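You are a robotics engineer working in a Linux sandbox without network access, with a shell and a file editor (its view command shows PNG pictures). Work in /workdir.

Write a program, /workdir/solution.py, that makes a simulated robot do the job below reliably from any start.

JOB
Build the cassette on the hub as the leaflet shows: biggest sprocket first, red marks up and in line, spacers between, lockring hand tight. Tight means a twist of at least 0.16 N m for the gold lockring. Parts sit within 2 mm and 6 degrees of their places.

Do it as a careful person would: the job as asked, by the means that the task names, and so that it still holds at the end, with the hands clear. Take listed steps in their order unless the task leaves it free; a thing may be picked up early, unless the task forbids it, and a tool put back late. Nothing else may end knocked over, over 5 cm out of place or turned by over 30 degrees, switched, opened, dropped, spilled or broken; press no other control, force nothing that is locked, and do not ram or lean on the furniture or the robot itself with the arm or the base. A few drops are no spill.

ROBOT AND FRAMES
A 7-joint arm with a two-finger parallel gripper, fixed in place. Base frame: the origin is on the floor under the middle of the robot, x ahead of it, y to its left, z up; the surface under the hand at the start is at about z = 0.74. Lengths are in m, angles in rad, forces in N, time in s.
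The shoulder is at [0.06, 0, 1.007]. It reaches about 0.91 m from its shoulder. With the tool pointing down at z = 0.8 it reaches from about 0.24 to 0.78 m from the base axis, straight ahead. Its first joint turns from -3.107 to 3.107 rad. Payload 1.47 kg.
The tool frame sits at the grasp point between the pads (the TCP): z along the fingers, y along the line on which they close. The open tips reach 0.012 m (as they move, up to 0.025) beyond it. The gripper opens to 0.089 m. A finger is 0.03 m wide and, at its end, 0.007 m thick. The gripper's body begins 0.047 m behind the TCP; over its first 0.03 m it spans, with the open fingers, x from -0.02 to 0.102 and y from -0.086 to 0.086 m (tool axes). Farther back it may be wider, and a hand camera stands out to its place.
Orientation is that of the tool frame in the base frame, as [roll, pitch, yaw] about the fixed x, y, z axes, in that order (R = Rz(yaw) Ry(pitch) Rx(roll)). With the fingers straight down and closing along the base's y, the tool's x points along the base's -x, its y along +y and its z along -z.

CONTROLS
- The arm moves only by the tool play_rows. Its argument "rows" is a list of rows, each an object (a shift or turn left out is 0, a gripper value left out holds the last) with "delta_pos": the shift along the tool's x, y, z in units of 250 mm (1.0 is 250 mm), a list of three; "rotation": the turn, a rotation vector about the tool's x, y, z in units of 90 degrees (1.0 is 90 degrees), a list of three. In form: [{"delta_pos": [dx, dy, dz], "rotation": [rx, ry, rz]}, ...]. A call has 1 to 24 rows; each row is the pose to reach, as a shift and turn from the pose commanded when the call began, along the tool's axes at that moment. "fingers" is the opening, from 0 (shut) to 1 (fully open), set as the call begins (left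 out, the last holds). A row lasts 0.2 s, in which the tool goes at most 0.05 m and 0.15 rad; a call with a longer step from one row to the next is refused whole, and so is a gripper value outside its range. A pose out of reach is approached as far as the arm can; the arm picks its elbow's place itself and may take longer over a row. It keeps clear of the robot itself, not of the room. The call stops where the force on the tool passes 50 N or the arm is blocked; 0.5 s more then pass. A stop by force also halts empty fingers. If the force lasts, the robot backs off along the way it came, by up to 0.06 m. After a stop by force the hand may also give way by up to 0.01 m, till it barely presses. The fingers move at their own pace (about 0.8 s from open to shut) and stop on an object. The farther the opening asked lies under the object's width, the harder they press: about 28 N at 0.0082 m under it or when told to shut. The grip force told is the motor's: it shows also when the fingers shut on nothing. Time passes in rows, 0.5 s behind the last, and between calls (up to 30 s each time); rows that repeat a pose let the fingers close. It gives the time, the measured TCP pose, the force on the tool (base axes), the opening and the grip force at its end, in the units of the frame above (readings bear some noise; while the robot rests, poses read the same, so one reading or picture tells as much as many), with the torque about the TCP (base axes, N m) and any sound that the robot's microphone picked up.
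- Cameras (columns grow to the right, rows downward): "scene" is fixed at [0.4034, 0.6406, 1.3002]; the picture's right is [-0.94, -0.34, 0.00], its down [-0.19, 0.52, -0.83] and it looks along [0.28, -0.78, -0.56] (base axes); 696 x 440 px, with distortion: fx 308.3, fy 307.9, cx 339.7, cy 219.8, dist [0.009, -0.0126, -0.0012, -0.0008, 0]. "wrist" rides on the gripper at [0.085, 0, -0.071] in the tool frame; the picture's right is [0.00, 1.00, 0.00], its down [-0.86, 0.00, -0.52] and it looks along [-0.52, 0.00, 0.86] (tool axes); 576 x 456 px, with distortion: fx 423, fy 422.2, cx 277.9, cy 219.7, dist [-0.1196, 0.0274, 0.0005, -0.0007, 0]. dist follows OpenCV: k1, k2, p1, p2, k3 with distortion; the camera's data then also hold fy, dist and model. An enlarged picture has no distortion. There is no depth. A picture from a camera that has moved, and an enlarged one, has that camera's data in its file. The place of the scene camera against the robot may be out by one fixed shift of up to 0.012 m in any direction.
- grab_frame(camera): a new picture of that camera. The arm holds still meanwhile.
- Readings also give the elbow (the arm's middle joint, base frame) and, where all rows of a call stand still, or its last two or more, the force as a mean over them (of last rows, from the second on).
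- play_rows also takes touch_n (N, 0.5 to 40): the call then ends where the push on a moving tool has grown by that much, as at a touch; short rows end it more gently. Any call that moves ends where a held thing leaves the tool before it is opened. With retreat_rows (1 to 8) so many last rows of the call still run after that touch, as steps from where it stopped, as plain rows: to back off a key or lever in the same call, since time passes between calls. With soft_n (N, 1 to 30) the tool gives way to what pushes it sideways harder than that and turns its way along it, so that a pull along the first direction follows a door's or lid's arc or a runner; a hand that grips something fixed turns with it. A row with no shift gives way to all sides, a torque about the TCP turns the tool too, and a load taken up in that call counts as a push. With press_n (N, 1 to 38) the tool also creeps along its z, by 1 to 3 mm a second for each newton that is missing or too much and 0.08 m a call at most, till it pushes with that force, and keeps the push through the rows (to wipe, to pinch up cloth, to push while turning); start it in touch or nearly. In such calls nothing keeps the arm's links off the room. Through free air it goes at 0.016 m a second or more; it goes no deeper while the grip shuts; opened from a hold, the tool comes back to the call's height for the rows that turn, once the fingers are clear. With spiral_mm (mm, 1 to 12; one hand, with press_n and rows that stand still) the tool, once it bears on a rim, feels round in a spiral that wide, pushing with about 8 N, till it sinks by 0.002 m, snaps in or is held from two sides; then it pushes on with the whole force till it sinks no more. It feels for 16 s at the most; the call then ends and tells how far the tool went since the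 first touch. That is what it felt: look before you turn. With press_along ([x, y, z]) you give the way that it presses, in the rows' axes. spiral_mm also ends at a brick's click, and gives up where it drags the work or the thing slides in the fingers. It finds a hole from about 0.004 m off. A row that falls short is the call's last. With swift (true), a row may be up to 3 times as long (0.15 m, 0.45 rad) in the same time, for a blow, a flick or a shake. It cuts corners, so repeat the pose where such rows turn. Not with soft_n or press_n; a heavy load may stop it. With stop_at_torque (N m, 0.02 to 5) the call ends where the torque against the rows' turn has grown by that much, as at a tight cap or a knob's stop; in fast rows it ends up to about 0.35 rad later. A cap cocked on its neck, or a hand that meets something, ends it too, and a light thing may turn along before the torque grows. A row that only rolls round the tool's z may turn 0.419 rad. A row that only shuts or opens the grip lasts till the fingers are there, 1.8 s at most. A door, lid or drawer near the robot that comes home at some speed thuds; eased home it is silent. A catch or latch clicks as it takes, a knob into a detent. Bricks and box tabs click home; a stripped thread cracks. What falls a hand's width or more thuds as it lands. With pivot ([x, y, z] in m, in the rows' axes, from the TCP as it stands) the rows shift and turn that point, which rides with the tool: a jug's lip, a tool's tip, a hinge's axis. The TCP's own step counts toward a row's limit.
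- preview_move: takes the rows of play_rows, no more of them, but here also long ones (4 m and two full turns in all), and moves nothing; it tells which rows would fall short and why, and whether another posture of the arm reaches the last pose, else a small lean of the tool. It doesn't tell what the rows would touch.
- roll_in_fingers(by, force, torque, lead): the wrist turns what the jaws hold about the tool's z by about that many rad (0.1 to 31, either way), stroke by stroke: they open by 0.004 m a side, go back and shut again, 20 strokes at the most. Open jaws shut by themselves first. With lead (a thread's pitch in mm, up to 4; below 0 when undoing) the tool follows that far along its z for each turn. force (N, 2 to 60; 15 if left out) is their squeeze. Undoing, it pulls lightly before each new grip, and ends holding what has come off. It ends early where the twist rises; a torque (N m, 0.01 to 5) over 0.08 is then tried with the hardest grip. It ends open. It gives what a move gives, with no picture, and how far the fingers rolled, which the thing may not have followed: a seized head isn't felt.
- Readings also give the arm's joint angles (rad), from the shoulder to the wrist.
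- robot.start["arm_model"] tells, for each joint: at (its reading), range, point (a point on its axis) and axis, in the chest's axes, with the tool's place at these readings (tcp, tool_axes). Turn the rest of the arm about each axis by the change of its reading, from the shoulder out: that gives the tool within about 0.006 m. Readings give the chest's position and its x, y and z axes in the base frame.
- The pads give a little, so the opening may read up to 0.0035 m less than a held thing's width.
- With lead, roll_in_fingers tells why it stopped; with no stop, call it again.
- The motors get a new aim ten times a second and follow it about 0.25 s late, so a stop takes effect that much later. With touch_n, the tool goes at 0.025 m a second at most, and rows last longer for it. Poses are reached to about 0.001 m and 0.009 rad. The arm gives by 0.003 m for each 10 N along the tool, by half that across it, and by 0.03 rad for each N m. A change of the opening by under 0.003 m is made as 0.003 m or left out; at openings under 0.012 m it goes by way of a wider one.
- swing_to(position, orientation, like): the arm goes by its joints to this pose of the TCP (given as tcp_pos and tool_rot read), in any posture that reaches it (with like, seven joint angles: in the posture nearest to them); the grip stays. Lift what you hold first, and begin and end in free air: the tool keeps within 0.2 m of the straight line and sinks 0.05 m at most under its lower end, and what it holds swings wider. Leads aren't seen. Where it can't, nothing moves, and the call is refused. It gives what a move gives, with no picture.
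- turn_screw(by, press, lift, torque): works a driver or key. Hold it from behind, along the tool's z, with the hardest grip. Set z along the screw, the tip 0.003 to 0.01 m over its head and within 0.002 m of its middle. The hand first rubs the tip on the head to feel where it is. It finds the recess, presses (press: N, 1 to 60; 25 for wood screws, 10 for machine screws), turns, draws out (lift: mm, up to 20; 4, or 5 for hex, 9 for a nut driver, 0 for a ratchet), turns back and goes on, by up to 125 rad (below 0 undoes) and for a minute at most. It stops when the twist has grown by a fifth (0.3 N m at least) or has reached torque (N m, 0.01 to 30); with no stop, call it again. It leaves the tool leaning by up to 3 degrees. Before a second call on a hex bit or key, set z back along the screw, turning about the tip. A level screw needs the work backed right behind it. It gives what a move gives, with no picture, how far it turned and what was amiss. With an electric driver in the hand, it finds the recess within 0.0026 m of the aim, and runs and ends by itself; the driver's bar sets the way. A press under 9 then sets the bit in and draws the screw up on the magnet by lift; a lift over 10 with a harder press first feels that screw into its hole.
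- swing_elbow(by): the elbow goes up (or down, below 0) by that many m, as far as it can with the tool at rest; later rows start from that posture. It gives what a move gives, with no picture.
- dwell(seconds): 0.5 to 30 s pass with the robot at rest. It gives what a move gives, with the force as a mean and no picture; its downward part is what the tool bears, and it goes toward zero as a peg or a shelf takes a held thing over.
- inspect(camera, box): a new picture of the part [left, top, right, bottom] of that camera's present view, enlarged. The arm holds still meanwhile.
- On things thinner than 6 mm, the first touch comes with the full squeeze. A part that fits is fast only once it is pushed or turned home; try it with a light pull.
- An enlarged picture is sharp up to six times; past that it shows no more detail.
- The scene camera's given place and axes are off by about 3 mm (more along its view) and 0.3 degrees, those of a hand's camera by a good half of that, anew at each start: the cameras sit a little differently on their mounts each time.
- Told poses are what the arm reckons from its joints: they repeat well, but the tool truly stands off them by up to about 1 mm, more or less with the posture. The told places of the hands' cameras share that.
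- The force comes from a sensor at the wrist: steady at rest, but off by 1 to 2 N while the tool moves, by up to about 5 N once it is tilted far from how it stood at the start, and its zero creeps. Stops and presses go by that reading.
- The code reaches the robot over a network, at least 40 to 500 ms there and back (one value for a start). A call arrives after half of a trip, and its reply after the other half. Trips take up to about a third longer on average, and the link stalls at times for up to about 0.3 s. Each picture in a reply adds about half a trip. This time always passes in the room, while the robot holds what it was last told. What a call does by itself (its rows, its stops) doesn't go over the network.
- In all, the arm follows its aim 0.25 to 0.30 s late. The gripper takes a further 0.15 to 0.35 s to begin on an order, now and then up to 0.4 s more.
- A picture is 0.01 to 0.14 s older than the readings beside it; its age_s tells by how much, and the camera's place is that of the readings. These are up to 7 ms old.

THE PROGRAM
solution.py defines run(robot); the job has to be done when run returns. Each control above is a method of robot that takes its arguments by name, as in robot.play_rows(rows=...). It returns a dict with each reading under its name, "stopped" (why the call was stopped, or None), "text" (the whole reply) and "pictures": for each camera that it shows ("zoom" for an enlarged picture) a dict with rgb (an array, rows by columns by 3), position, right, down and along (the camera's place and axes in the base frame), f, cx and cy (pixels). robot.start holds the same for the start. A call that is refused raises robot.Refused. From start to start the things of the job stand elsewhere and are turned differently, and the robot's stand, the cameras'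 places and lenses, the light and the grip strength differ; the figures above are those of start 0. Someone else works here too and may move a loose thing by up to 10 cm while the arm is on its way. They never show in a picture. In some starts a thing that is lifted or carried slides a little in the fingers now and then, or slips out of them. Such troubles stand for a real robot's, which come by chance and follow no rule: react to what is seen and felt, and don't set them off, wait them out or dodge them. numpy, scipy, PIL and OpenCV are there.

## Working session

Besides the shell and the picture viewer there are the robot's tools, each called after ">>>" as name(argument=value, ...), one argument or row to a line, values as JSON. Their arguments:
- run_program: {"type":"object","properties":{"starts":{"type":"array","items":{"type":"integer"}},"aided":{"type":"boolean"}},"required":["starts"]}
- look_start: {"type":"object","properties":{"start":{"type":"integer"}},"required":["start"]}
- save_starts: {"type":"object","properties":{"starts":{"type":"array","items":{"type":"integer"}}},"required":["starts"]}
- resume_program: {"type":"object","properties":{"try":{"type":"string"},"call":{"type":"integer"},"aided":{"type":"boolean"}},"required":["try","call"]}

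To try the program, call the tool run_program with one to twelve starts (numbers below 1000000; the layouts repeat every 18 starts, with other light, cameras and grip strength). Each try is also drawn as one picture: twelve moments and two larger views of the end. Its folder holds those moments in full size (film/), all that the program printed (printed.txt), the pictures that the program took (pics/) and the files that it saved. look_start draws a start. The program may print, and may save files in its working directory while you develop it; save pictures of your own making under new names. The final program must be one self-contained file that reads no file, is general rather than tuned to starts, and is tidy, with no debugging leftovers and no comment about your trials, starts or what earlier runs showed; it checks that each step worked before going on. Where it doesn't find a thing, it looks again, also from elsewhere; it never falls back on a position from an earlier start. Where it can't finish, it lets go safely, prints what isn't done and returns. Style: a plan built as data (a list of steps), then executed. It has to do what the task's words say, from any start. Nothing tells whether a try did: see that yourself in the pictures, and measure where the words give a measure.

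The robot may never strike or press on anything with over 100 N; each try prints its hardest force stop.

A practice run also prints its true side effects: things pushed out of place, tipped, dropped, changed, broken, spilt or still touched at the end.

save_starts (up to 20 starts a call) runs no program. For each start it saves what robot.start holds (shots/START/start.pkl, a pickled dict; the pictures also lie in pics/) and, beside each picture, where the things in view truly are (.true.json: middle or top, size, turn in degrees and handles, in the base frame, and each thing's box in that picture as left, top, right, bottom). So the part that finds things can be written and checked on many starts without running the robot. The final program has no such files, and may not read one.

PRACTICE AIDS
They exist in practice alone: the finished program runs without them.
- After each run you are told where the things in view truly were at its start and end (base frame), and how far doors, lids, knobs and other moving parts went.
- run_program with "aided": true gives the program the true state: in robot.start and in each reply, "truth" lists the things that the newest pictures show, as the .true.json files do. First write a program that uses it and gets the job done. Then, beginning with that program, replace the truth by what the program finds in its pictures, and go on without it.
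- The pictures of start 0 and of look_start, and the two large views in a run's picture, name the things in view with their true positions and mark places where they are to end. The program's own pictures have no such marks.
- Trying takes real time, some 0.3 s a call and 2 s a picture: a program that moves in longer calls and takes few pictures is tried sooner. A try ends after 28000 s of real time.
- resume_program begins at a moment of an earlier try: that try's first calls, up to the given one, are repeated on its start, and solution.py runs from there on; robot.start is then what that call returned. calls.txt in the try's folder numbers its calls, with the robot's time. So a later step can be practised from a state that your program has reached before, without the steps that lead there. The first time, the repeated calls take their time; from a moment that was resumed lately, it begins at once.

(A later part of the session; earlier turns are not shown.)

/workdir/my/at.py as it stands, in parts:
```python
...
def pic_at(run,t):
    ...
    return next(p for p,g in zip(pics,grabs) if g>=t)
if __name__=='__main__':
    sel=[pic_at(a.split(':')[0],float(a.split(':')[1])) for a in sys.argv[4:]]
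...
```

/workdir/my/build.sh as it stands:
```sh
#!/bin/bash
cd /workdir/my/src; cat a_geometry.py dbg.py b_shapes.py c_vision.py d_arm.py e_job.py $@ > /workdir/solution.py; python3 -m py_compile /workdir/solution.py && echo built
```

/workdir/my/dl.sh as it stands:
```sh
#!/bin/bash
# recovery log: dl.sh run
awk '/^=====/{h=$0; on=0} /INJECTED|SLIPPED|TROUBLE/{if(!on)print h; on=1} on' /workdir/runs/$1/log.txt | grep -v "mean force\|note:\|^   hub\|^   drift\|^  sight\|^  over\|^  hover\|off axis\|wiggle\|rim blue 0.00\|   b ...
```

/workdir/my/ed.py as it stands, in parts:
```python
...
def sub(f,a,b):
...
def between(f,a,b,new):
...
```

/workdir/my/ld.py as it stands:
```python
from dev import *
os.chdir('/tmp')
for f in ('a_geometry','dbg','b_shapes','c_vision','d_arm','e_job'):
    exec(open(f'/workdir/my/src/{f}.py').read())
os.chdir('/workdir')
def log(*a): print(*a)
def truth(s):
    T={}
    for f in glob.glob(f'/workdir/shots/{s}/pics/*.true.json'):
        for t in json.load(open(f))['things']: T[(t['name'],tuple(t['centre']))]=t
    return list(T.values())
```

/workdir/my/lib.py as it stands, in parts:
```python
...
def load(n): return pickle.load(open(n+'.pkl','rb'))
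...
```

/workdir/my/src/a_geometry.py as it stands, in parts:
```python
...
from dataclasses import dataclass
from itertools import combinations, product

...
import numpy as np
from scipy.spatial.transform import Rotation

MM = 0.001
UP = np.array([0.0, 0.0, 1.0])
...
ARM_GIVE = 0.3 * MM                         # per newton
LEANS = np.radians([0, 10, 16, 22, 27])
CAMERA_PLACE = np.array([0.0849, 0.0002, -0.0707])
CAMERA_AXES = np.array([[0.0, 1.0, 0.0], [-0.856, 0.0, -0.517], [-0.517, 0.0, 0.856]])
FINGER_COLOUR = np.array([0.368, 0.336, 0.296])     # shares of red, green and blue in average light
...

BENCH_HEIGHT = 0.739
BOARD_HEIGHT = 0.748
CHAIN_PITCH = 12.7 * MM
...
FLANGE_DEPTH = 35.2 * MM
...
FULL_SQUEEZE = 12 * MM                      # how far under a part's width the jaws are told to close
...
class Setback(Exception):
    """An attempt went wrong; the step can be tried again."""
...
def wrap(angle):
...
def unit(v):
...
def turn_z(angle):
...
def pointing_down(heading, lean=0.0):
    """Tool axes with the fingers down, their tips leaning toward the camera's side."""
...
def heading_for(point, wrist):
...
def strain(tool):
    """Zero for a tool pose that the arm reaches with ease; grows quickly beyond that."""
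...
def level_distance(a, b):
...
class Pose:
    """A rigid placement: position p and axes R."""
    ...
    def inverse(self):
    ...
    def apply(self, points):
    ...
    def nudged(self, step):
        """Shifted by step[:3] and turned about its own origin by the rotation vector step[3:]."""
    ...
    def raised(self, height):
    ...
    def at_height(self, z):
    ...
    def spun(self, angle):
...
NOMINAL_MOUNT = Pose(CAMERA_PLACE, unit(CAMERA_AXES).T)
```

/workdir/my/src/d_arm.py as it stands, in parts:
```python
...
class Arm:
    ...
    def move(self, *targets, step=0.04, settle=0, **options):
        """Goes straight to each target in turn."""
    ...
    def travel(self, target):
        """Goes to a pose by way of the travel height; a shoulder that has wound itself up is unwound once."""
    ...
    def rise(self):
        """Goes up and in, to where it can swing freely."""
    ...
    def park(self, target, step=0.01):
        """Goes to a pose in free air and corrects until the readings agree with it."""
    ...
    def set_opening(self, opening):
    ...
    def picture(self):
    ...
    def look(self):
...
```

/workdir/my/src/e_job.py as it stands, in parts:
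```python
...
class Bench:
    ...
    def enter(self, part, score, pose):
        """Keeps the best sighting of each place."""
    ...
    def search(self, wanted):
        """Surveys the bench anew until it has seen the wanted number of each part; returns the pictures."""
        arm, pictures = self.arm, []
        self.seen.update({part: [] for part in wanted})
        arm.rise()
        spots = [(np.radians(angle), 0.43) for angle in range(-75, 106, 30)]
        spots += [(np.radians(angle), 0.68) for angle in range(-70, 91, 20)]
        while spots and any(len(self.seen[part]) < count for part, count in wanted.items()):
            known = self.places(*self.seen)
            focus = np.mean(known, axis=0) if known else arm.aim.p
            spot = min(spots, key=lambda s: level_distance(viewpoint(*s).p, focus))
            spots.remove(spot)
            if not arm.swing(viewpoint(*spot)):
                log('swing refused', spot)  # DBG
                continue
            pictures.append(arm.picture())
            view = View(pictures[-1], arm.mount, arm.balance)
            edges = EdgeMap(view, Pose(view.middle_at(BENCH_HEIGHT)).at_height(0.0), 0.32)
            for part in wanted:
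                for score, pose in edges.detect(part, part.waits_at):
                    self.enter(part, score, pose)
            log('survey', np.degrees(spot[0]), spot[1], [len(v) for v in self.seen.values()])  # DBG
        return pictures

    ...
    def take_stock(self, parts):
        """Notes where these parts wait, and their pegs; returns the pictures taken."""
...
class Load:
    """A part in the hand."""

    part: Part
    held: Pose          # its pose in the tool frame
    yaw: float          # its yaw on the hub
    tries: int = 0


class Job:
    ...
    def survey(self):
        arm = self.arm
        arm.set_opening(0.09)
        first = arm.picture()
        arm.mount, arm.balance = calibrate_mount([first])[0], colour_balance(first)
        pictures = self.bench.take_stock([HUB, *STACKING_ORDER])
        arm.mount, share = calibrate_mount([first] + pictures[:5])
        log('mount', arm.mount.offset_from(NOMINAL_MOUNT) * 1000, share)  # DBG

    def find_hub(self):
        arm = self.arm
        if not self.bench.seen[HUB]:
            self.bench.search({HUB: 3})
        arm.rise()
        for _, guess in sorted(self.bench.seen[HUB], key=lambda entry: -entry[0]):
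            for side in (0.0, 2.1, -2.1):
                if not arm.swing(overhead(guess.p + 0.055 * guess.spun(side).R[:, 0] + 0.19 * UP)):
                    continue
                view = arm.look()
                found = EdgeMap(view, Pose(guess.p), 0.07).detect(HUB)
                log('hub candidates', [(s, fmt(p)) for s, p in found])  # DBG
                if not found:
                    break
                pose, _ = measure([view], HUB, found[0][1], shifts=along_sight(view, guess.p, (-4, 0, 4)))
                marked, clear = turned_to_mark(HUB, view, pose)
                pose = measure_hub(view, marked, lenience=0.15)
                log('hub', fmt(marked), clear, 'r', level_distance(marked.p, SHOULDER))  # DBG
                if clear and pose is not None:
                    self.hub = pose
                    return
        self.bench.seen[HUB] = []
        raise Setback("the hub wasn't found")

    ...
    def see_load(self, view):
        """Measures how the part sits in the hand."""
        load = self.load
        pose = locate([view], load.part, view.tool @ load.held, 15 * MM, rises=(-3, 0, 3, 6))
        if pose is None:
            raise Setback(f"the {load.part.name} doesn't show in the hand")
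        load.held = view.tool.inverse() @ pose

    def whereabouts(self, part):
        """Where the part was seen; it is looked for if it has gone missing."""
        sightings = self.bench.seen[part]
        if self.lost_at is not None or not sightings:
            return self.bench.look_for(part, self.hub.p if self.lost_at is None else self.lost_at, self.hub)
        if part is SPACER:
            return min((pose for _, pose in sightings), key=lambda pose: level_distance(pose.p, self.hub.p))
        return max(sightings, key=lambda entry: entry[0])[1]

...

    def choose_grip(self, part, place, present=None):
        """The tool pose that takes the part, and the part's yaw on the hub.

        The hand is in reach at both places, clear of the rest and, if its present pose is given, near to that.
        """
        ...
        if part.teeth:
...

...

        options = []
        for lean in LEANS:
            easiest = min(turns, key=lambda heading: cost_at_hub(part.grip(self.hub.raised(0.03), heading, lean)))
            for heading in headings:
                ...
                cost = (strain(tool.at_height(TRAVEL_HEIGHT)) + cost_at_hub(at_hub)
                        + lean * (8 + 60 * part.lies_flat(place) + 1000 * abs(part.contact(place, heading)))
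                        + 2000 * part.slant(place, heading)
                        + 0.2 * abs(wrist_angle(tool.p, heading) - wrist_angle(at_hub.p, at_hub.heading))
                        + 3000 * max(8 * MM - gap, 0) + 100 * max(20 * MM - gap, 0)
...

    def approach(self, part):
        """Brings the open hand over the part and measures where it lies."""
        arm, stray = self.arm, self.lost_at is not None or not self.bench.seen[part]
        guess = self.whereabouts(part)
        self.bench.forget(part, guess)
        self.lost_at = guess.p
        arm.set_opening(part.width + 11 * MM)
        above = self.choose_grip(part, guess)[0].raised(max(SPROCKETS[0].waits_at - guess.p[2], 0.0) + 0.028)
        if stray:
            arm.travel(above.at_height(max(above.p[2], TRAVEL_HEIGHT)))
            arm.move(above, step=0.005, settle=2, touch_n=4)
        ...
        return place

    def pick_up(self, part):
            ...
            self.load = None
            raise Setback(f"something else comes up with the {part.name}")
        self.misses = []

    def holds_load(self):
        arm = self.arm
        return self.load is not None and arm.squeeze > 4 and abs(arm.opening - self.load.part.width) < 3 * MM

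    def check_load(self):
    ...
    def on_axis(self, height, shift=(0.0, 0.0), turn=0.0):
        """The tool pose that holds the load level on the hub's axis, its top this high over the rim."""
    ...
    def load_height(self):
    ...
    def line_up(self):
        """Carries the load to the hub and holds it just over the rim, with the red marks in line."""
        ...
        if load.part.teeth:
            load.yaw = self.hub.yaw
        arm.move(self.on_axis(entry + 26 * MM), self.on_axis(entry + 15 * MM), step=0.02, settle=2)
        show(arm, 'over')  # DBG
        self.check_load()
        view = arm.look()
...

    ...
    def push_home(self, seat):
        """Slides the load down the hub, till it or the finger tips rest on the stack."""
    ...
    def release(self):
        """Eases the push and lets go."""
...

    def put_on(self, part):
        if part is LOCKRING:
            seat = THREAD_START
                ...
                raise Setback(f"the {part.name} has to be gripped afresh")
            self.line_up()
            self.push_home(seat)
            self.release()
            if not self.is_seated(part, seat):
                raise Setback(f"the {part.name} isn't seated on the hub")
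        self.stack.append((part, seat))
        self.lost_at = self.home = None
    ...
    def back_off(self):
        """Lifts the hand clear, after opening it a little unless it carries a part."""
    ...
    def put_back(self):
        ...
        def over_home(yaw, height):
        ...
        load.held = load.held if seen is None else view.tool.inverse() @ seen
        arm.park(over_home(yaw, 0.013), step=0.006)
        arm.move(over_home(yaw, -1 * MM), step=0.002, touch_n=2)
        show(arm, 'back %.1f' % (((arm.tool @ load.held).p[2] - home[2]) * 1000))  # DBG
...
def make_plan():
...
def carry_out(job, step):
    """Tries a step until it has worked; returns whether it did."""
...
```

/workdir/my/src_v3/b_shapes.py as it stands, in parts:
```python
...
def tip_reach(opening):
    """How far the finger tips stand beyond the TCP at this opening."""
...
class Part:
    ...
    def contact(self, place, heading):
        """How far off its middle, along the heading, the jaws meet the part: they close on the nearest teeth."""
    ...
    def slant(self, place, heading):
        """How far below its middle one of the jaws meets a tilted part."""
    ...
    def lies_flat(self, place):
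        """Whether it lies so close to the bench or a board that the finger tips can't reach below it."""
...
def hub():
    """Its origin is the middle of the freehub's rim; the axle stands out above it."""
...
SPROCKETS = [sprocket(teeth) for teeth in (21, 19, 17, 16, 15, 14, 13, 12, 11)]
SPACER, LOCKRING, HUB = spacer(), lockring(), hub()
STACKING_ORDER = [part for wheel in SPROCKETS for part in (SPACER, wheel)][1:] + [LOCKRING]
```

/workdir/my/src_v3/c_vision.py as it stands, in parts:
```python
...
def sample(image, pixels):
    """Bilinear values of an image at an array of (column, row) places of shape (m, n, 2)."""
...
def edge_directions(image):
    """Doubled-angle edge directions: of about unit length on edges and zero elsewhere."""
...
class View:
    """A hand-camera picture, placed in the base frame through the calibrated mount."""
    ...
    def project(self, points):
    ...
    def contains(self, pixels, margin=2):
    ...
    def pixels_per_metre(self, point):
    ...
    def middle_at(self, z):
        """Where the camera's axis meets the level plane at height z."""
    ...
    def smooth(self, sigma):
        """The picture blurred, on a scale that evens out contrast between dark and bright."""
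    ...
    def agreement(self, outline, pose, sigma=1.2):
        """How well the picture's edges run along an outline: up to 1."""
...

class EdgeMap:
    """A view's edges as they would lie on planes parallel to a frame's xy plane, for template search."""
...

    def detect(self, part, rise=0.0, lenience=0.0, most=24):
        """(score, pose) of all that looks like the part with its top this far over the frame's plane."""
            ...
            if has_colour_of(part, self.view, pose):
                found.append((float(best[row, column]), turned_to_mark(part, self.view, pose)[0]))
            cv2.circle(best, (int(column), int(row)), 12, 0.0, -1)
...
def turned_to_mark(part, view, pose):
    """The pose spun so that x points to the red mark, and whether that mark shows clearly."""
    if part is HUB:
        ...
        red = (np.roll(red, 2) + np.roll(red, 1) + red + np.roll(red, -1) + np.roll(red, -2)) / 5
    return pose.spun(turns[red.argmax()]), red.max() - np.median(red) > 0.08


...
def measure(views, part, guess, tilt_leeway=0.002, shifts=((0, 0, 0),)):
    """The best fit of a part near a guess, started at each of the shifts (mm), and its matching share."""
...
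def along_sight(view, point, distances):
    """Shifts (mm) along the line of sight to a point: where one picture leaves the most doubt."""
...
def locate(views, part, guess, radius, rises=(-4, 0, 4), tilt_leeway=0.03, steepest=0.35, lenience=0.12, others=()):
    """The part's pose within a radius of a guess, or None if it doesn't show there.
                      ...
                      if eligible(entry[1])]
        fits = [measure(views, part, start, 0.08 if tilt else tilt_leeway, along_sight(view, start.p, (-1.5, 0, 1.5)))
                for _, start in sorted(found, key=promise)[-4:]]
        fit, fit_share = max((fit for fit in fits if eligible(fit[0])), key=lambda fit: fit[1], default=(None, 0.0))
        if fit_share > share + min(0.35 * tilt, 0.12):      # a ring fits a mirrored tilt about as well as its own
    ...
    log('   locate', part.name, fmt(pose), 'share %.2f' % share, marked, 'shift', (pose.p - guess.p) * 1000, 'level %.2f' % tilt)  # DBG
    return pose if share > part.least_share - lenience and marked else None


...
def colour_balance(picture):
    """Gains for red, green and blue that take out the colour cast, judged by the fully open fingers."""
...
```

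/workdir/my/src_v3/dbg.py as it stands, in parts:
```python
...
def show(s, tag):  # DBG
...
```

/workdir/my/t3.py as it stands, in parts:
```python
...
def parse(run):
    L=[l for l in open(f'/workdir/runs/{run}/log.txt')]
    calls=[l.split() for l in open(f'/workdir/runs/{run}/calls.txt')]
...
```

View /workdir/my/m.png

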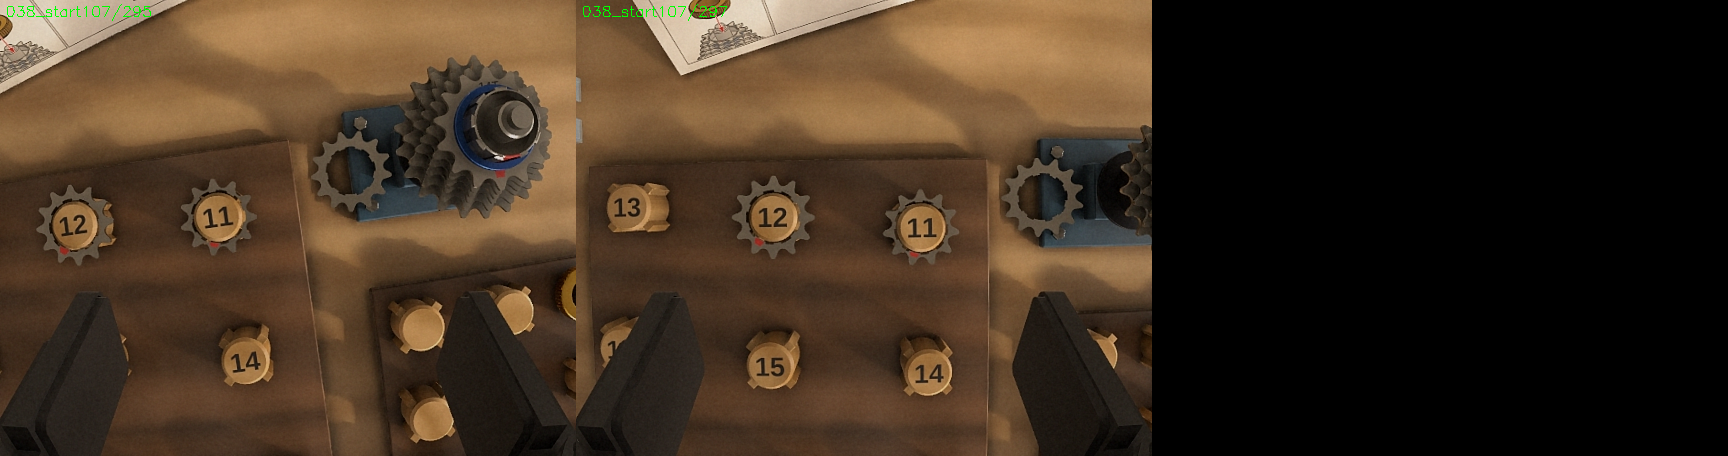

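```bash
cd /workdir/my; python3 - <<'E'
from ed import *
# vision
sub('c_vision.py',"found.append((float(best[row, column]), turned_to_mark(part, self.view, pose)[0]))","found.append((float(best[row, column]), pose))")
sub('c_vision.py','''    """The pose spun so that x points to the red mark, and whether that mark shows clearly."""''',
'''    """The pose spun so that x points to the red mark, else to the widest spline; and whether the mark shows."""''')
sub('c_vision.py','''    return pose.spun(turns[red.argmax()]), red.max() - np.median(red) > 0.08
''','''    if red.max() - np.median(red) > 0.08:
        return pose.spun(turns[red.argmax()]), True
    return max((pose.spun(turn) for turn in turns), key=lambda spun: view.agreement(part.outline, spun)), False
''')
sub('c_vision.py','''        fits = [measure(views, part, start, 0.08 if tilt else tilt_leeway, along_sight(view, start.p, (-1.5, 0, 1.5)))
                for _, start in sorted(found, key=promise)[-4:]]
''','''        starts = [turned_to_mark(part, view, start)[0] for _, start in sorted(found, key=promise)[-4:]]
        fits = [measure(views, part, start, 0.08 if tilt else tilt_leeway, along_sight(view, start.p, (-1.5, 0, 1.5)))
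                for start in starts]
''')
sub('c_vision.py',"    return pose if share > part.least_share - lenience and marked else None\n","    return pose if share > part.least_share - (lenience if marked else -0.1) else None\n")
sub('e_job.py',"                    self.enter(part, score, pose)\n","                    self.enter(part, score, turned_to_mark(part, view, pose)[0])\n")
sub('e_job.py',"""                pose, _ = measure([view], HUB, found[0][1], shifts=along_sight(view, guess.p, (-4, 0, 4)))
""","""                pose, _ = turned_to_mark(HUB, view, found[0][1])
                pose, _ = measure([view], HUB, pose, shifts=along_sight(view, guess.p, (-4, 0, 4)))
""")
E
cat > t_far.py <<'E'
exec(open('/workdir/my/ld.py').read())
import time, sys
sys.path.insert(0,'/workdir/my')
from at import pic_at
from PIL import Image
def pic(run,t):
    f=pic_at(run,t); d=json.load(open(f[:-4]+'.json')); d['rgb']=np.array(Image.open(f).convert('RGB')); return d
def mount(run):
    l=[l for l in open(f'/workdir/runs/{run}/log.txt') if l.startswith('mount')][0]
    return NOMINAL_MOUNT.nudged(np.array([float(x) for x in l[l.index('[')+1:l.index(']')].split()])/1000)
if __name__=='__main__':
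    run='038_start107'
    views=[View(pic(run,t),mount(run)) for t in (518,520)]
    import cProfile,pstats
    pr=cProfile.Profile(); pr.enable()
    for c,rises,steep in (([.654,.314,.748],range(-40,57,6),0.9),([.54,.33,.748],range(-40,57,8),0.9),([.54,.33,.748],range(-12,31,6),0.1)):
        t=time.process_time(); print(locate(views,SPROCKETS[6],Pose(c),0.07,rises,steepest=steep,lenience=0.08), time.process_time()-t)
    pr.disable(); pstats.Stats(pr).sort_stats('tottime').print_stats(6)
E
python3 t_far.py | grep -v "^$" | cut -c1-150
```

```text
   locate 13-tooth sprocket [624.98 364.19 748.35] yaw -141.8 tilt [-10.81  11.07] share 0.98 False shift [-29.02  50.19   0.35] level 0.17
<__main__.Pose object at 0x7ff1f2458b90> 10.025495225
   locate 13-tooth sprocket [539.74 330.23 748.97] yaw -110.2 tilt [-0.27  0.1 ] share 0.17 False shift [-0.26  0.23  0.97] level 0.85
None 51.586629462000005
   locate 13-tooth sprocket [539.74 330.23 748.97] yaw -110.2 tilt [-0.27  0.1 ] share 0.17 False shift [-0.26  0.23  0.97] level 0.00
None 0.46856583900000004
         1699777 function calls (1699737 primitive calls) in 62.096 seconds
   Ordered by: internal time
   List reduced from 289 to 6 due to restriction <6>
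   ncalls  tottime  percall  cumtime  percall filename:lineno(function)
     8608   43.362    0.005   43.362    0.005 {matchTemplate}
    50390    3.412    0.000    3.412    0.000 {method 'reduce' of 'numpy.ufunc' objects}
    14484    3.307    0.000    3.527    0.000 <string>:33(project)
     8608    1.601    0.000   58.601    0.007 <string>:106(match)
     2255    1.498    0.001    1.498    0.001 {remap}
     5063    0.796    0.000    0.796    0.000 <string>:119(apply)
```

```bash
cd /workdir/my; cat > t_eq.py <<'E'
exec(open('/workdir/my/t_far.py').read().split("if __name__")[0])
t0=time.process_time()
for run,t in (('038_start100',3),('038_start103',6),('038_start111',9)):
    v=View(pic(run,t),mount(run)); e=EdgeMap(v, Pose(v.middle_at(BENCH_HEIGHT)).at_height(0.0), 0.32)
    print([(p.name[:3],[(round(s,2),*np.round(q.p[:2]*1000).astype(int).tolist()) for s,q in e.detect(p,p.waits_at)][:2]) for p in (HUB,SPROCKETS[0],SPROCKETS[4],SPROCKETS[8],SPACER,LOCKRING)])
print(time.process_time()-t0)
E
python3 t_eq.py; python3 - <<'E'
from ed import *
between('c_vision.py','class EdgeMap:','    def detect(self','''@lru_cache(maxsize=16)
def template_spectra(outline, yaw, size):
    """For each level of a turned outline, its height and the spectrum that correlates an edge map with it."""
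    points = outline.points @ turn_z(yaw).T
    votes = -np.exp(2j * (np.arctan2(outline.tangents[:, 1], outline.tangents[:, 0]) + yaw)) / len(points)
    cells, levels = np.round(points[:, :2] / CELL).astype(int), np.round(points[:, 2] / (3 * MM))
    layers = []
    for level in np.unique(levels):
        on, kernel = levels == level, np.zeros((size, size), np.complex64)
        np.add.at(kernel, (cells[on, 1], cells[on, 0]), votes[on])
        layers.append((points[on, 2].mean(), fft2(kernel).conj()))
    return layers


class EdgeMap:
    """A view's edges as they would lie on planes parallel to a frame's xy plane, for template search."""

    def __init__(self, view, frame, half_span):
        self.view, self.frame = view, frame
        size = next_fast_len(int(2 * half_span / CELL), real=True)
        self.steps = (np.arange(size) - size / 2) * CELL
        self._spectra = {}

    def spectrum(self, rise):
        key = round(rise / MM)
        if key not in self._spectra:
            x, y = np.meshgrid(self.steps, self.steps)
            pixels = self.view.project(self.frame.apply(np.dstack([x, y, np.full_like(x, rise)])))
            blur = max(0.5 * CELL * self.view.pixels_per_metre(self.frame.raised(rise).p), 0.5)
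            flat = cv2.GaussianBlur(sample(self.view.smooth(blur), pixels), (0, 0), 0.7)
            field = edge_directions(flat) * self.view.contains(pixels)[..., None]
            self._spectra[key] = fft2(field[..., 0] + 1j * field[..., 1])
        return self._spectra[key]

    def match(self, outline, rise, yaw):
        """For each cell, how well the outline fits with its origin there."""
        layers = template_spectra(outline, yaw, len(self.steps))
        return ifft2(sum(self.spectrum(rise + height) * spectrum for height, spectrum in layers)).real

''')
sub('a_geometry.py','from itertools','from functools import lru_cache\nfrom itertools')
sub('a_geometry.py','from scipy.spatial','from scipy.fft import fft2, ifft2, next_fast_len\nfrom scipy.spatial')
sub('a_geometry.py','\nBENCH_HEIGHT =','CELL = 1.0 * MM                             # of the maps in which parts are searched for\n\nBENCH_HEIGHT =')
E
python3 t_eq.py; python3 t_far.py | grep -v "^$" | cut -c1-150
```

```text
[('hub', []), ('21-', [(0.85, 272, 350)]), ('15-', [(0.87, 413, 352)]), ('11-', [(0.84, 545, 345)]), ('spa', [(0.95, 558, 102), (0.94, 553, 192)]), ('loc', [(0.83, 641, 116)])]
[('hub', []), ('21-', []), ('15-', [(0.89, 404, 421)]), ('11-', [(0.76, 536, 417)]), ('spa', [(0.92, 576, 282), (0.9, 622, 238)]), ('loc', [])]
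[('hub', []), ('21-', []), ('15-', []), ('11-', []), ('spa', [(0.89, 687, -4)]), ('loc', [])]
6.3426147219999995
[('hub', []), ('21-', [(0.85, 272, 350)]), ('15-', [(0.87, 413, 352)]), ('11-', [(0.84, 545, 345)]), ('spa', [(0.95, 558, 102), (0.94, 553, 192)]), ('loc', [(0.83, 641, 116)])]
[('hub', []), ('21-', []), ('15-', [(0.89, 404, 421)]), ('11-', [(0.76, 536, 417)]), ('spa', [(0.92, 576, 282), (0.9, 622, 238)]), ('loc', [])]
[('hub', []), ('21-', []), ('15-', []), ('11-', []), ('spa', [(0.89, 687, -4)]), ('loc', [])]
3.2777203950000002
   locate 13-tooth sprocket [624.92 364.21 748.49] yaw -141.4 tilt [-11.96  10.31] share 0.98 False shift [-29.08  50.21   0.49] level 0.17
<__main__.Pose object at 0x7fa7ba06ce30> 5.301595659
   locate 13-tooth sprocket [539.74 330.23 748.97] yaw -110.2 tilt [-0.27  0.1 ] share 0.17 False shift [-0.26  0.23  0.97] level 0.85
None 15.144333946
   locate 13-tooth sprocket [539.74 330.23 748.97] yaw -110.2 tilt [-0.27  0.1 ] share 0.17 False shift [-0.26  0.23  0.97] level 0.00
None 0.282799421
         1426872 function calls (1426822 primitive calls) in 20.750 seconds
   Ordered by: internal time
   List reduced from 321 to 6 due to restriction <6>
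   ncalls  tottime  percall  cumtime  percall filename:lineno(function)
    14488    3.773    0.000    4.025    0.000 <string>:33(project)
    33196    3.737    0.000    3.737    0.000 {method 'reduce' of 'numpy.ufunc' objects}
     9692    3.194    0.000    3.194    0.000 {built-in method scipy.fft._pocketfft.pypocketfft.c2c}
     2257    1.768    0.001    1.768    0.001 {remap}
     5065    0.909    0.000    0.909    0.000 <string>:122(apply)
    17216    0.597    0.000   12.829    0.001 <string>:123(<genexpr>)
```

```bash
cd /workdir/my; python3 - <<'E'
from ed import *
sub('a_geometry.py','LEANS = np.radians([0, 10, 16, 22, 27])\n','LEANS = np.radians([0, 10, 16, 22, 27])\nSTEEP_LEANS = np.radians([38, 49])          # to get at a part that has fallen\n')
sub('e_job.py','''    tries: int = 0
''','''    face_up: bool = False
    tries: int = 0
''')
sub('e_job.py','''        load.held = view.tool.inverse() @ pose

''','''        load.held = view.tool.inverse() @ pose
        load.face_up = load.face_up or turned_to_mark(load.part, view, pose)[1]

''')
sub('e_job.py','def choose_grip(self, part, place, present=None):','def choose_grip(self, part, place, stray, present=None):')
sub('e_job.py','''        for lean in LEANS:
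            easiest''','''        for lean in [*LEANS, *STEEP_LEANS] if stray else LEANS:
            easiest''')
sub('e_job.py','''                        + lean * (8 + 60 * part.lies_flat(place) + 1000 * abs(part.contact(place, heading)))
                        + 2000 * part.slant(place, heading)
''','''                        + lean * (8 + 1000 * abs(part.contact(place, heading))) + 2000 * part.slant(place, heading)
''')
sub('e_job.py','''    def approach(self, part):
        """Brings the open hand over the part and measures where it lies."""
        arm, stray = self.arm, self.lost_at is not None or not self.bench.seen[part]
        guess = self.whereabouts(part)
''','''    def approach(self, part, stray):
        """Brings the open hand over the part and measures where it lies."""
        arm, guess = self.arm, self.whereabouts(part, stray)
''')
sub('e_job.py','''    def whereabouts(self, part):''','''    def whereabouts(self, part, stray):''')
sub('e_job.py','''        if self.lost_at is not None or not sightings:
''','''        if stray:
''')
sub('e_job.py','self.choose_grip(part, guess)[0]','self.choose_grip(part, guess, stray)[0]')
sub('e_job.py','''        arm = self.arm
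        place = self.approach(part)
        grip, yaw = self.choose_grip(part, place, arm.aim)
''','''        arm, stray = self.arm, self.lost_at is not None or not self.bench.seen[part]
        place = self.approach(part, stray)
        grip, yaw = self.choose_grip(part, place, stray, arm.aim)
''')
sub('e_job.py','''            raise Setback(f"something else comes up with the {part.name}")
        self.misses = []
''','''            raise Setback(f"something else comes up with the {part.name}")
        self.misses = []
        under_stack = (part.width + SPROCKETS[0].width) / 2 + 4 * MM - level_distance(place.p, self.hub.p)
        if under_stack > 0 and place.p[2] < self.hub.p[2] - 2 * FLANGE_DEPTH:
            outward = unit((place.p - self.hub.p) * [1, 1, 0])
            arm.move(Pose(arm.aim.p + under_stack * outward + 0.02 * UP, arm.aim.R), step=0.005)
''')
sub('e_job.py','''            load.yaw = self.hub.yaw
        arm.move(''','''            load.yaw = self.hub.yaw
        if strain(self.on_axis(0.03)) > strain(above) + 15:
            raise Setback(f"the {load.part.name} has turned in the fingers")
        arm.move(''')
sub('e_job.py','''    def put_on(self, part):
''','''    def turn_over(self):
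        """Turns the load face up: rests it on the hub's rim, takes it again with the hand level and rolls the wrist."""
        arm, part = self.arm, self.load.part
        crosswise = min((-0.35, 0.35), key=lambda turn: strain(self.on_axis(0.03, turn=turn)))      # spline on spline
        arm.park(self.on_axis(part.thickness + 3 * MM, turn=crosswise))
        arm.move(self.on_axis(part.thickness - 2 * MM, turn=crosswise), step=0.002, touch_n=2)
        place = arm.tool @ self.load.held
        show(arm, 'on rim %.1f' % (self.load_height() * 1000))  # DBG
        self.release()
        self.back_off()
        heading = min((heading_for(place.p, wrist) for wrist in (-0.9, 0.9)),
                      key=lambda h: min(level_distance(place.p + 0.15 * turn_z(h)[:, 0], peg) for peg in self.bench.pegs))
        heading += wrap(2 * part.teeth * (place.yaw - heading)) / (2 * part.teeth)
        before, after = pointing_down(heading, 1.52), pointing_down(heading + np.pi, -1.26)
        room = part.thickness - max([top for other, top in self.stack if other.teeth], default=-FLANGE_DEPTH)
        spot = [np.clip(room - 17 * MM, -11 * MM, 8 * MM), 0.0, tip_reach(part.width) - 10 * MM]

        def holding(axes, height):
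            return Pose(place.p + height * UP - axes @ spot, axes)

        try:
            arrived = arm.travel(holding(before, 0.035))
            show(arm, 'level'); log(arm.joints)  # DBG
            place = locate([arm.look()], part, place, 6 * MM, steepest=0.1) or place
            if not (arrived and arm.park(holding(before, 0.035)) and arm.move(holding(before, 0.0), step=0.003, touch_n=4)):
                raise Setback(f"the level hand doesn't get round the {part.name}")
            arm.set_opening(part.width - FULL_SQUEEZE)
            self.load = Load(part, arm.tool.inverse() @ place, self.hub.yaw)
            show(arm, 'level grip')  # DBG
            self.check_load()
            halfway = before @ turn_z(-np.copysign(np.pi / 2, arm.joints[6]))
            arm.move(holding(before, 0.09), holding(halfway, 0.09), holding(after, 0.09), step=0.015)
            show(arm, 'rolled'); log(arm.joints)  # DBG
            if arm.park(holding(after, 0.045)):
                arm.move(holding(after, 0.003), step=0.003, touch_n=4)
            show(arm, 'lowered %.1f' % (self.load_height() * 1000)); arm.look()  # DBG
            self.release()
        finally:
            self.back_off()
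            arm.rise()

    def put_on(self, part):
''')
sub('e_job.py','''            self.line_up()
            self.push_home(seat)
''','''            self.line_up()
            if not self.load.face_up:
                self.turn_over()
                raise Setback(f"the {part.name} lay face down")
            self.push_home(seat)
''')
sub('e_job.py','''        arm.park(over_home(yaw, 0.013), step=0.006)
''','''        if not arm.park(over_home(yaw, 0.013), step=0.006):
            raise Setback(f"the {load.part.name} couldn't be brought back")
''')
E
cat > src/x7.py <<'E'


def run(robot):
    job = Job(robot); plan = make_plan()
    job.arm.move(job.arm.aim.raised(0.1), settle=2)
    job.arm.set_opening(0.09)
    first = job.arm.picture()
    job.arm.mount, job.arm.balance = NOMINAL_MOUNT.nudged(np.array([-0.85, -1.21, 1.73, 3.17, 0.49, -0.58]) / 1000), colour_balance(first)
    job.bench.take_stock([HUB, SPROCKETS[7], SPROCKETS[8], SPACER, SPACER, LOCKRING])
    job.bench.pegs += [np.array([x, y, z]) for x, y, z in [[0.272, 0.419, 0.777], [0.477, 0.173, 0.771], [0.35, 0.336, 0.777], [0.421, 0.263, 0.777], [0.35, 0.5, 0.777], [0.522, 0.219, 0.771], [0.414, 0.422, 0.777], [0.567, 0.173, 0.771], [0.481, 0.346, 0.777], [0.613, 0.128, 0.771], [0.422, 0.561, 0.777], [0.567, 0.264, 0.771], [0.612, 0.219, 0.771]]]
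    job.find_hub()
    top = -FLANGE_DEPTH
    for part in STACKING_ORDER[:12]:
        top += part.thickness; job.stack.append((part, top))
    job.lost_at, job.home = np.array([0.6543, 0.314, 0.89]), Pose([0.4222, 0.5606, 0.7775])
    for step in plan[14:15]:
        log('=====', step.title); log('TROUBLE')
        print(carry_out(job, step))
E
./build.sh x7.py; grep " 47[0-9]\.[0-9] s" /workdir/runs/038_start107/calls.txt
```

```text
built
242 470.0 s play_rows
243 473.4 s play_rows
244 474.9 s play_rows
245 477.0 s play_rows
246 477.3 s grab_frame
```

>>> resume_program(
  try="038_start107",
  call=244,
)

```text
start 107: the program crashed; ended at 496 s after 13 calls; force stops 0; side effects: none; picture: runs/040_start107/film.png
truly, at the start (base frame, m): twenty-one tooth sprocket middle [0.272, 0.419, 0.777], turned -62.0 degrees; blue spacer middle [0.477, 0.173, 0.771], turned -45.0 degrees; nineteen tooth sprocket middle [0.35, 0.336, 0.777], turned -59.0 degrees; blue spacer middle [0.522, 0.128, 0.771], turned -45.0 degrees; seventeen tooth sprocket middle [0.421, 0.263, 0.777], turned -23.0 degrees; blue spacer middle [0.568, 0.083, 0.771], turned -45.0 degrees; sixteen tooth sprocket middle [0.35, 0.5, 0.777], turned -74.0 degrees; blue spacer middle [0.522, 0.219, 0.771], turned -45.0 degrees; fifteen tooth sprocket middle [0.414, 0.422, 0.777], turned -38.0 degrees; blue spacer middle [0.567, 0.173, 0.771], turned -45.0 degrees; fourteen tooth sprocket middle [0.481, 0.346, 0.777], turned -29.0 degrees; blue spacer middle [0.613, 0.128, 0.771], turned -45.0 degrees; thirteen tooth sprocket middle [0.422, 0.561, 0.777], turned -67.0 degrees; blue spacer middle [0.567, 0.264, 0.771], turned -45.0 degrees; twelve tooth sprocket middle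 [0.484, 0.487, 0.777], turned -76.0 degrees; blue spacer middle [0.612, 0.219, 0.771], turned -45.0 degrees
truly, at the end (base frame, m): twenty-one tooth sprocket middle [0.666, 0.327, 0.825], turned -45.0 degrees; blue spacer middle [0.667, 0.326, 0.848], turned -62.0 degrees; nineteen tooth sprocket middle [0.666, 0.327, 0.829], turned -44.0 degrees; blue spacer middle [0.522, 0.128, 0.771], turned -45.0 degrees; seventeen tooth sprocket middle [0.666, 0.327, 0.833], turned -44.0 degrees; blue spacer middle [0.568, 0.083, 0.771], turned -45.0 degrees; sixteen tooth sprocket middle [0.666, 0.327, 0.837], turned -45.0 degrees; fifteen tooth sprocket middle [0.666, 0.327, 0.842], turned -45.0 degrees; fourteen tooth sprocket middle [0.666, 0.327, 0.846], turned -46.0 degrees; thirteen tooth sprocket middle [0.625, 0.364, 0.749], turned 128.0 degrees; twelve tooth sprocket middle [0.484, 0.487, 0.777], turned -76.0 degrees; eleven tooth sprocket middle [0.545, 0.415, 0.777], turned -61.0 degrees; gold lockring middle [0.658, 0.174, 0.756], turned -45.0 degrees; spacer board middle [0.567, 0.174, 0.757], turned -45.0 degrees; white parts box lid flap middle [0.699, 0.124, 0.741], turned to 0.0 degrees (shut 90.0, open 0.0); sprocket board middle [0.415, 0.415, 0.76], turned -45.0 degrees
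truly, parts that move: white parts box lid flap turns from 90 (shut) to 0 (open) degrees: 0 at the start, 0 to 0 on the way, 0 at the end
Traceback (most recent call last):
  File "solution.py", line 1500, in run
    job.find_hub()
    ~~~~~~~~~~~~^^
  File "solution.py", line 995, in find_hub
    raise Setback("the hub wasn't found")
<run_path>.Setback: the hub wasn't found
```

```bash
cd /workdir/my; R=$(ls /workdir/runs | tail -1); echo $R; ./dl.sh $R 130 | grep -v "share 0.[0-3]" | head -70
```

```text
040_start107
```

```bash
cd /workdir/my; ls; cat build.sh; wc -l src/*; cat x7.py
```

```text
arm0.py
at.py
build.sh
bundle.py
camX.npy
core.py
crop.py
dev.py
dl.sh
e1.py
e10.py
e2.py
e3.py
e4.py
e5.py
e6.py
e7.py
e8.py
e9.py
ed.py
find.py
g1.py
g10.py
g2.py
g3.py
g4.py
g5.py
g6.py
g7.py
g8.py
g9.py
geo.py
laya.pkl
layb.pkl
ld.py
leaf.png
lg.sh
lib.py
m.png
m2.png
mont.py
ov.py
scene0.png
scene1.png
slides.py
sm.sh
src
src_v1
src_v2
src_v3
t1.py
t2.py
t3.py
t_eq.py
t_far.py
t_held.py
t_held2.py
t_hub.py
t_ring.py
t_seat.py
t_wb.py
wrist0.png
wrist1.png
#!/bin/bash
cd /workdir/my/src; cat a_geometry.py dbg.py b_shapes.py c_vision.py d_arm.py e_job.py $@ > /workdir/solution.py; python3 -m py_compile /workdir/solution.py && echo built
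  161 src/a_geometry.py
  180 src/b_shapes.py
  334 src/c_vision.py
  158 src/d_arm.py
   14 src/dbg.py
  642 src/e_job.py
   31 src/x1.py
   17 src/x2.py
   49 src/x3.py
   42 src/x4.py
   37 src/x5.py
   62 src/x6.py
   18 src/x7.py
 1745 totalcat: x7.py: No such file or directory
```

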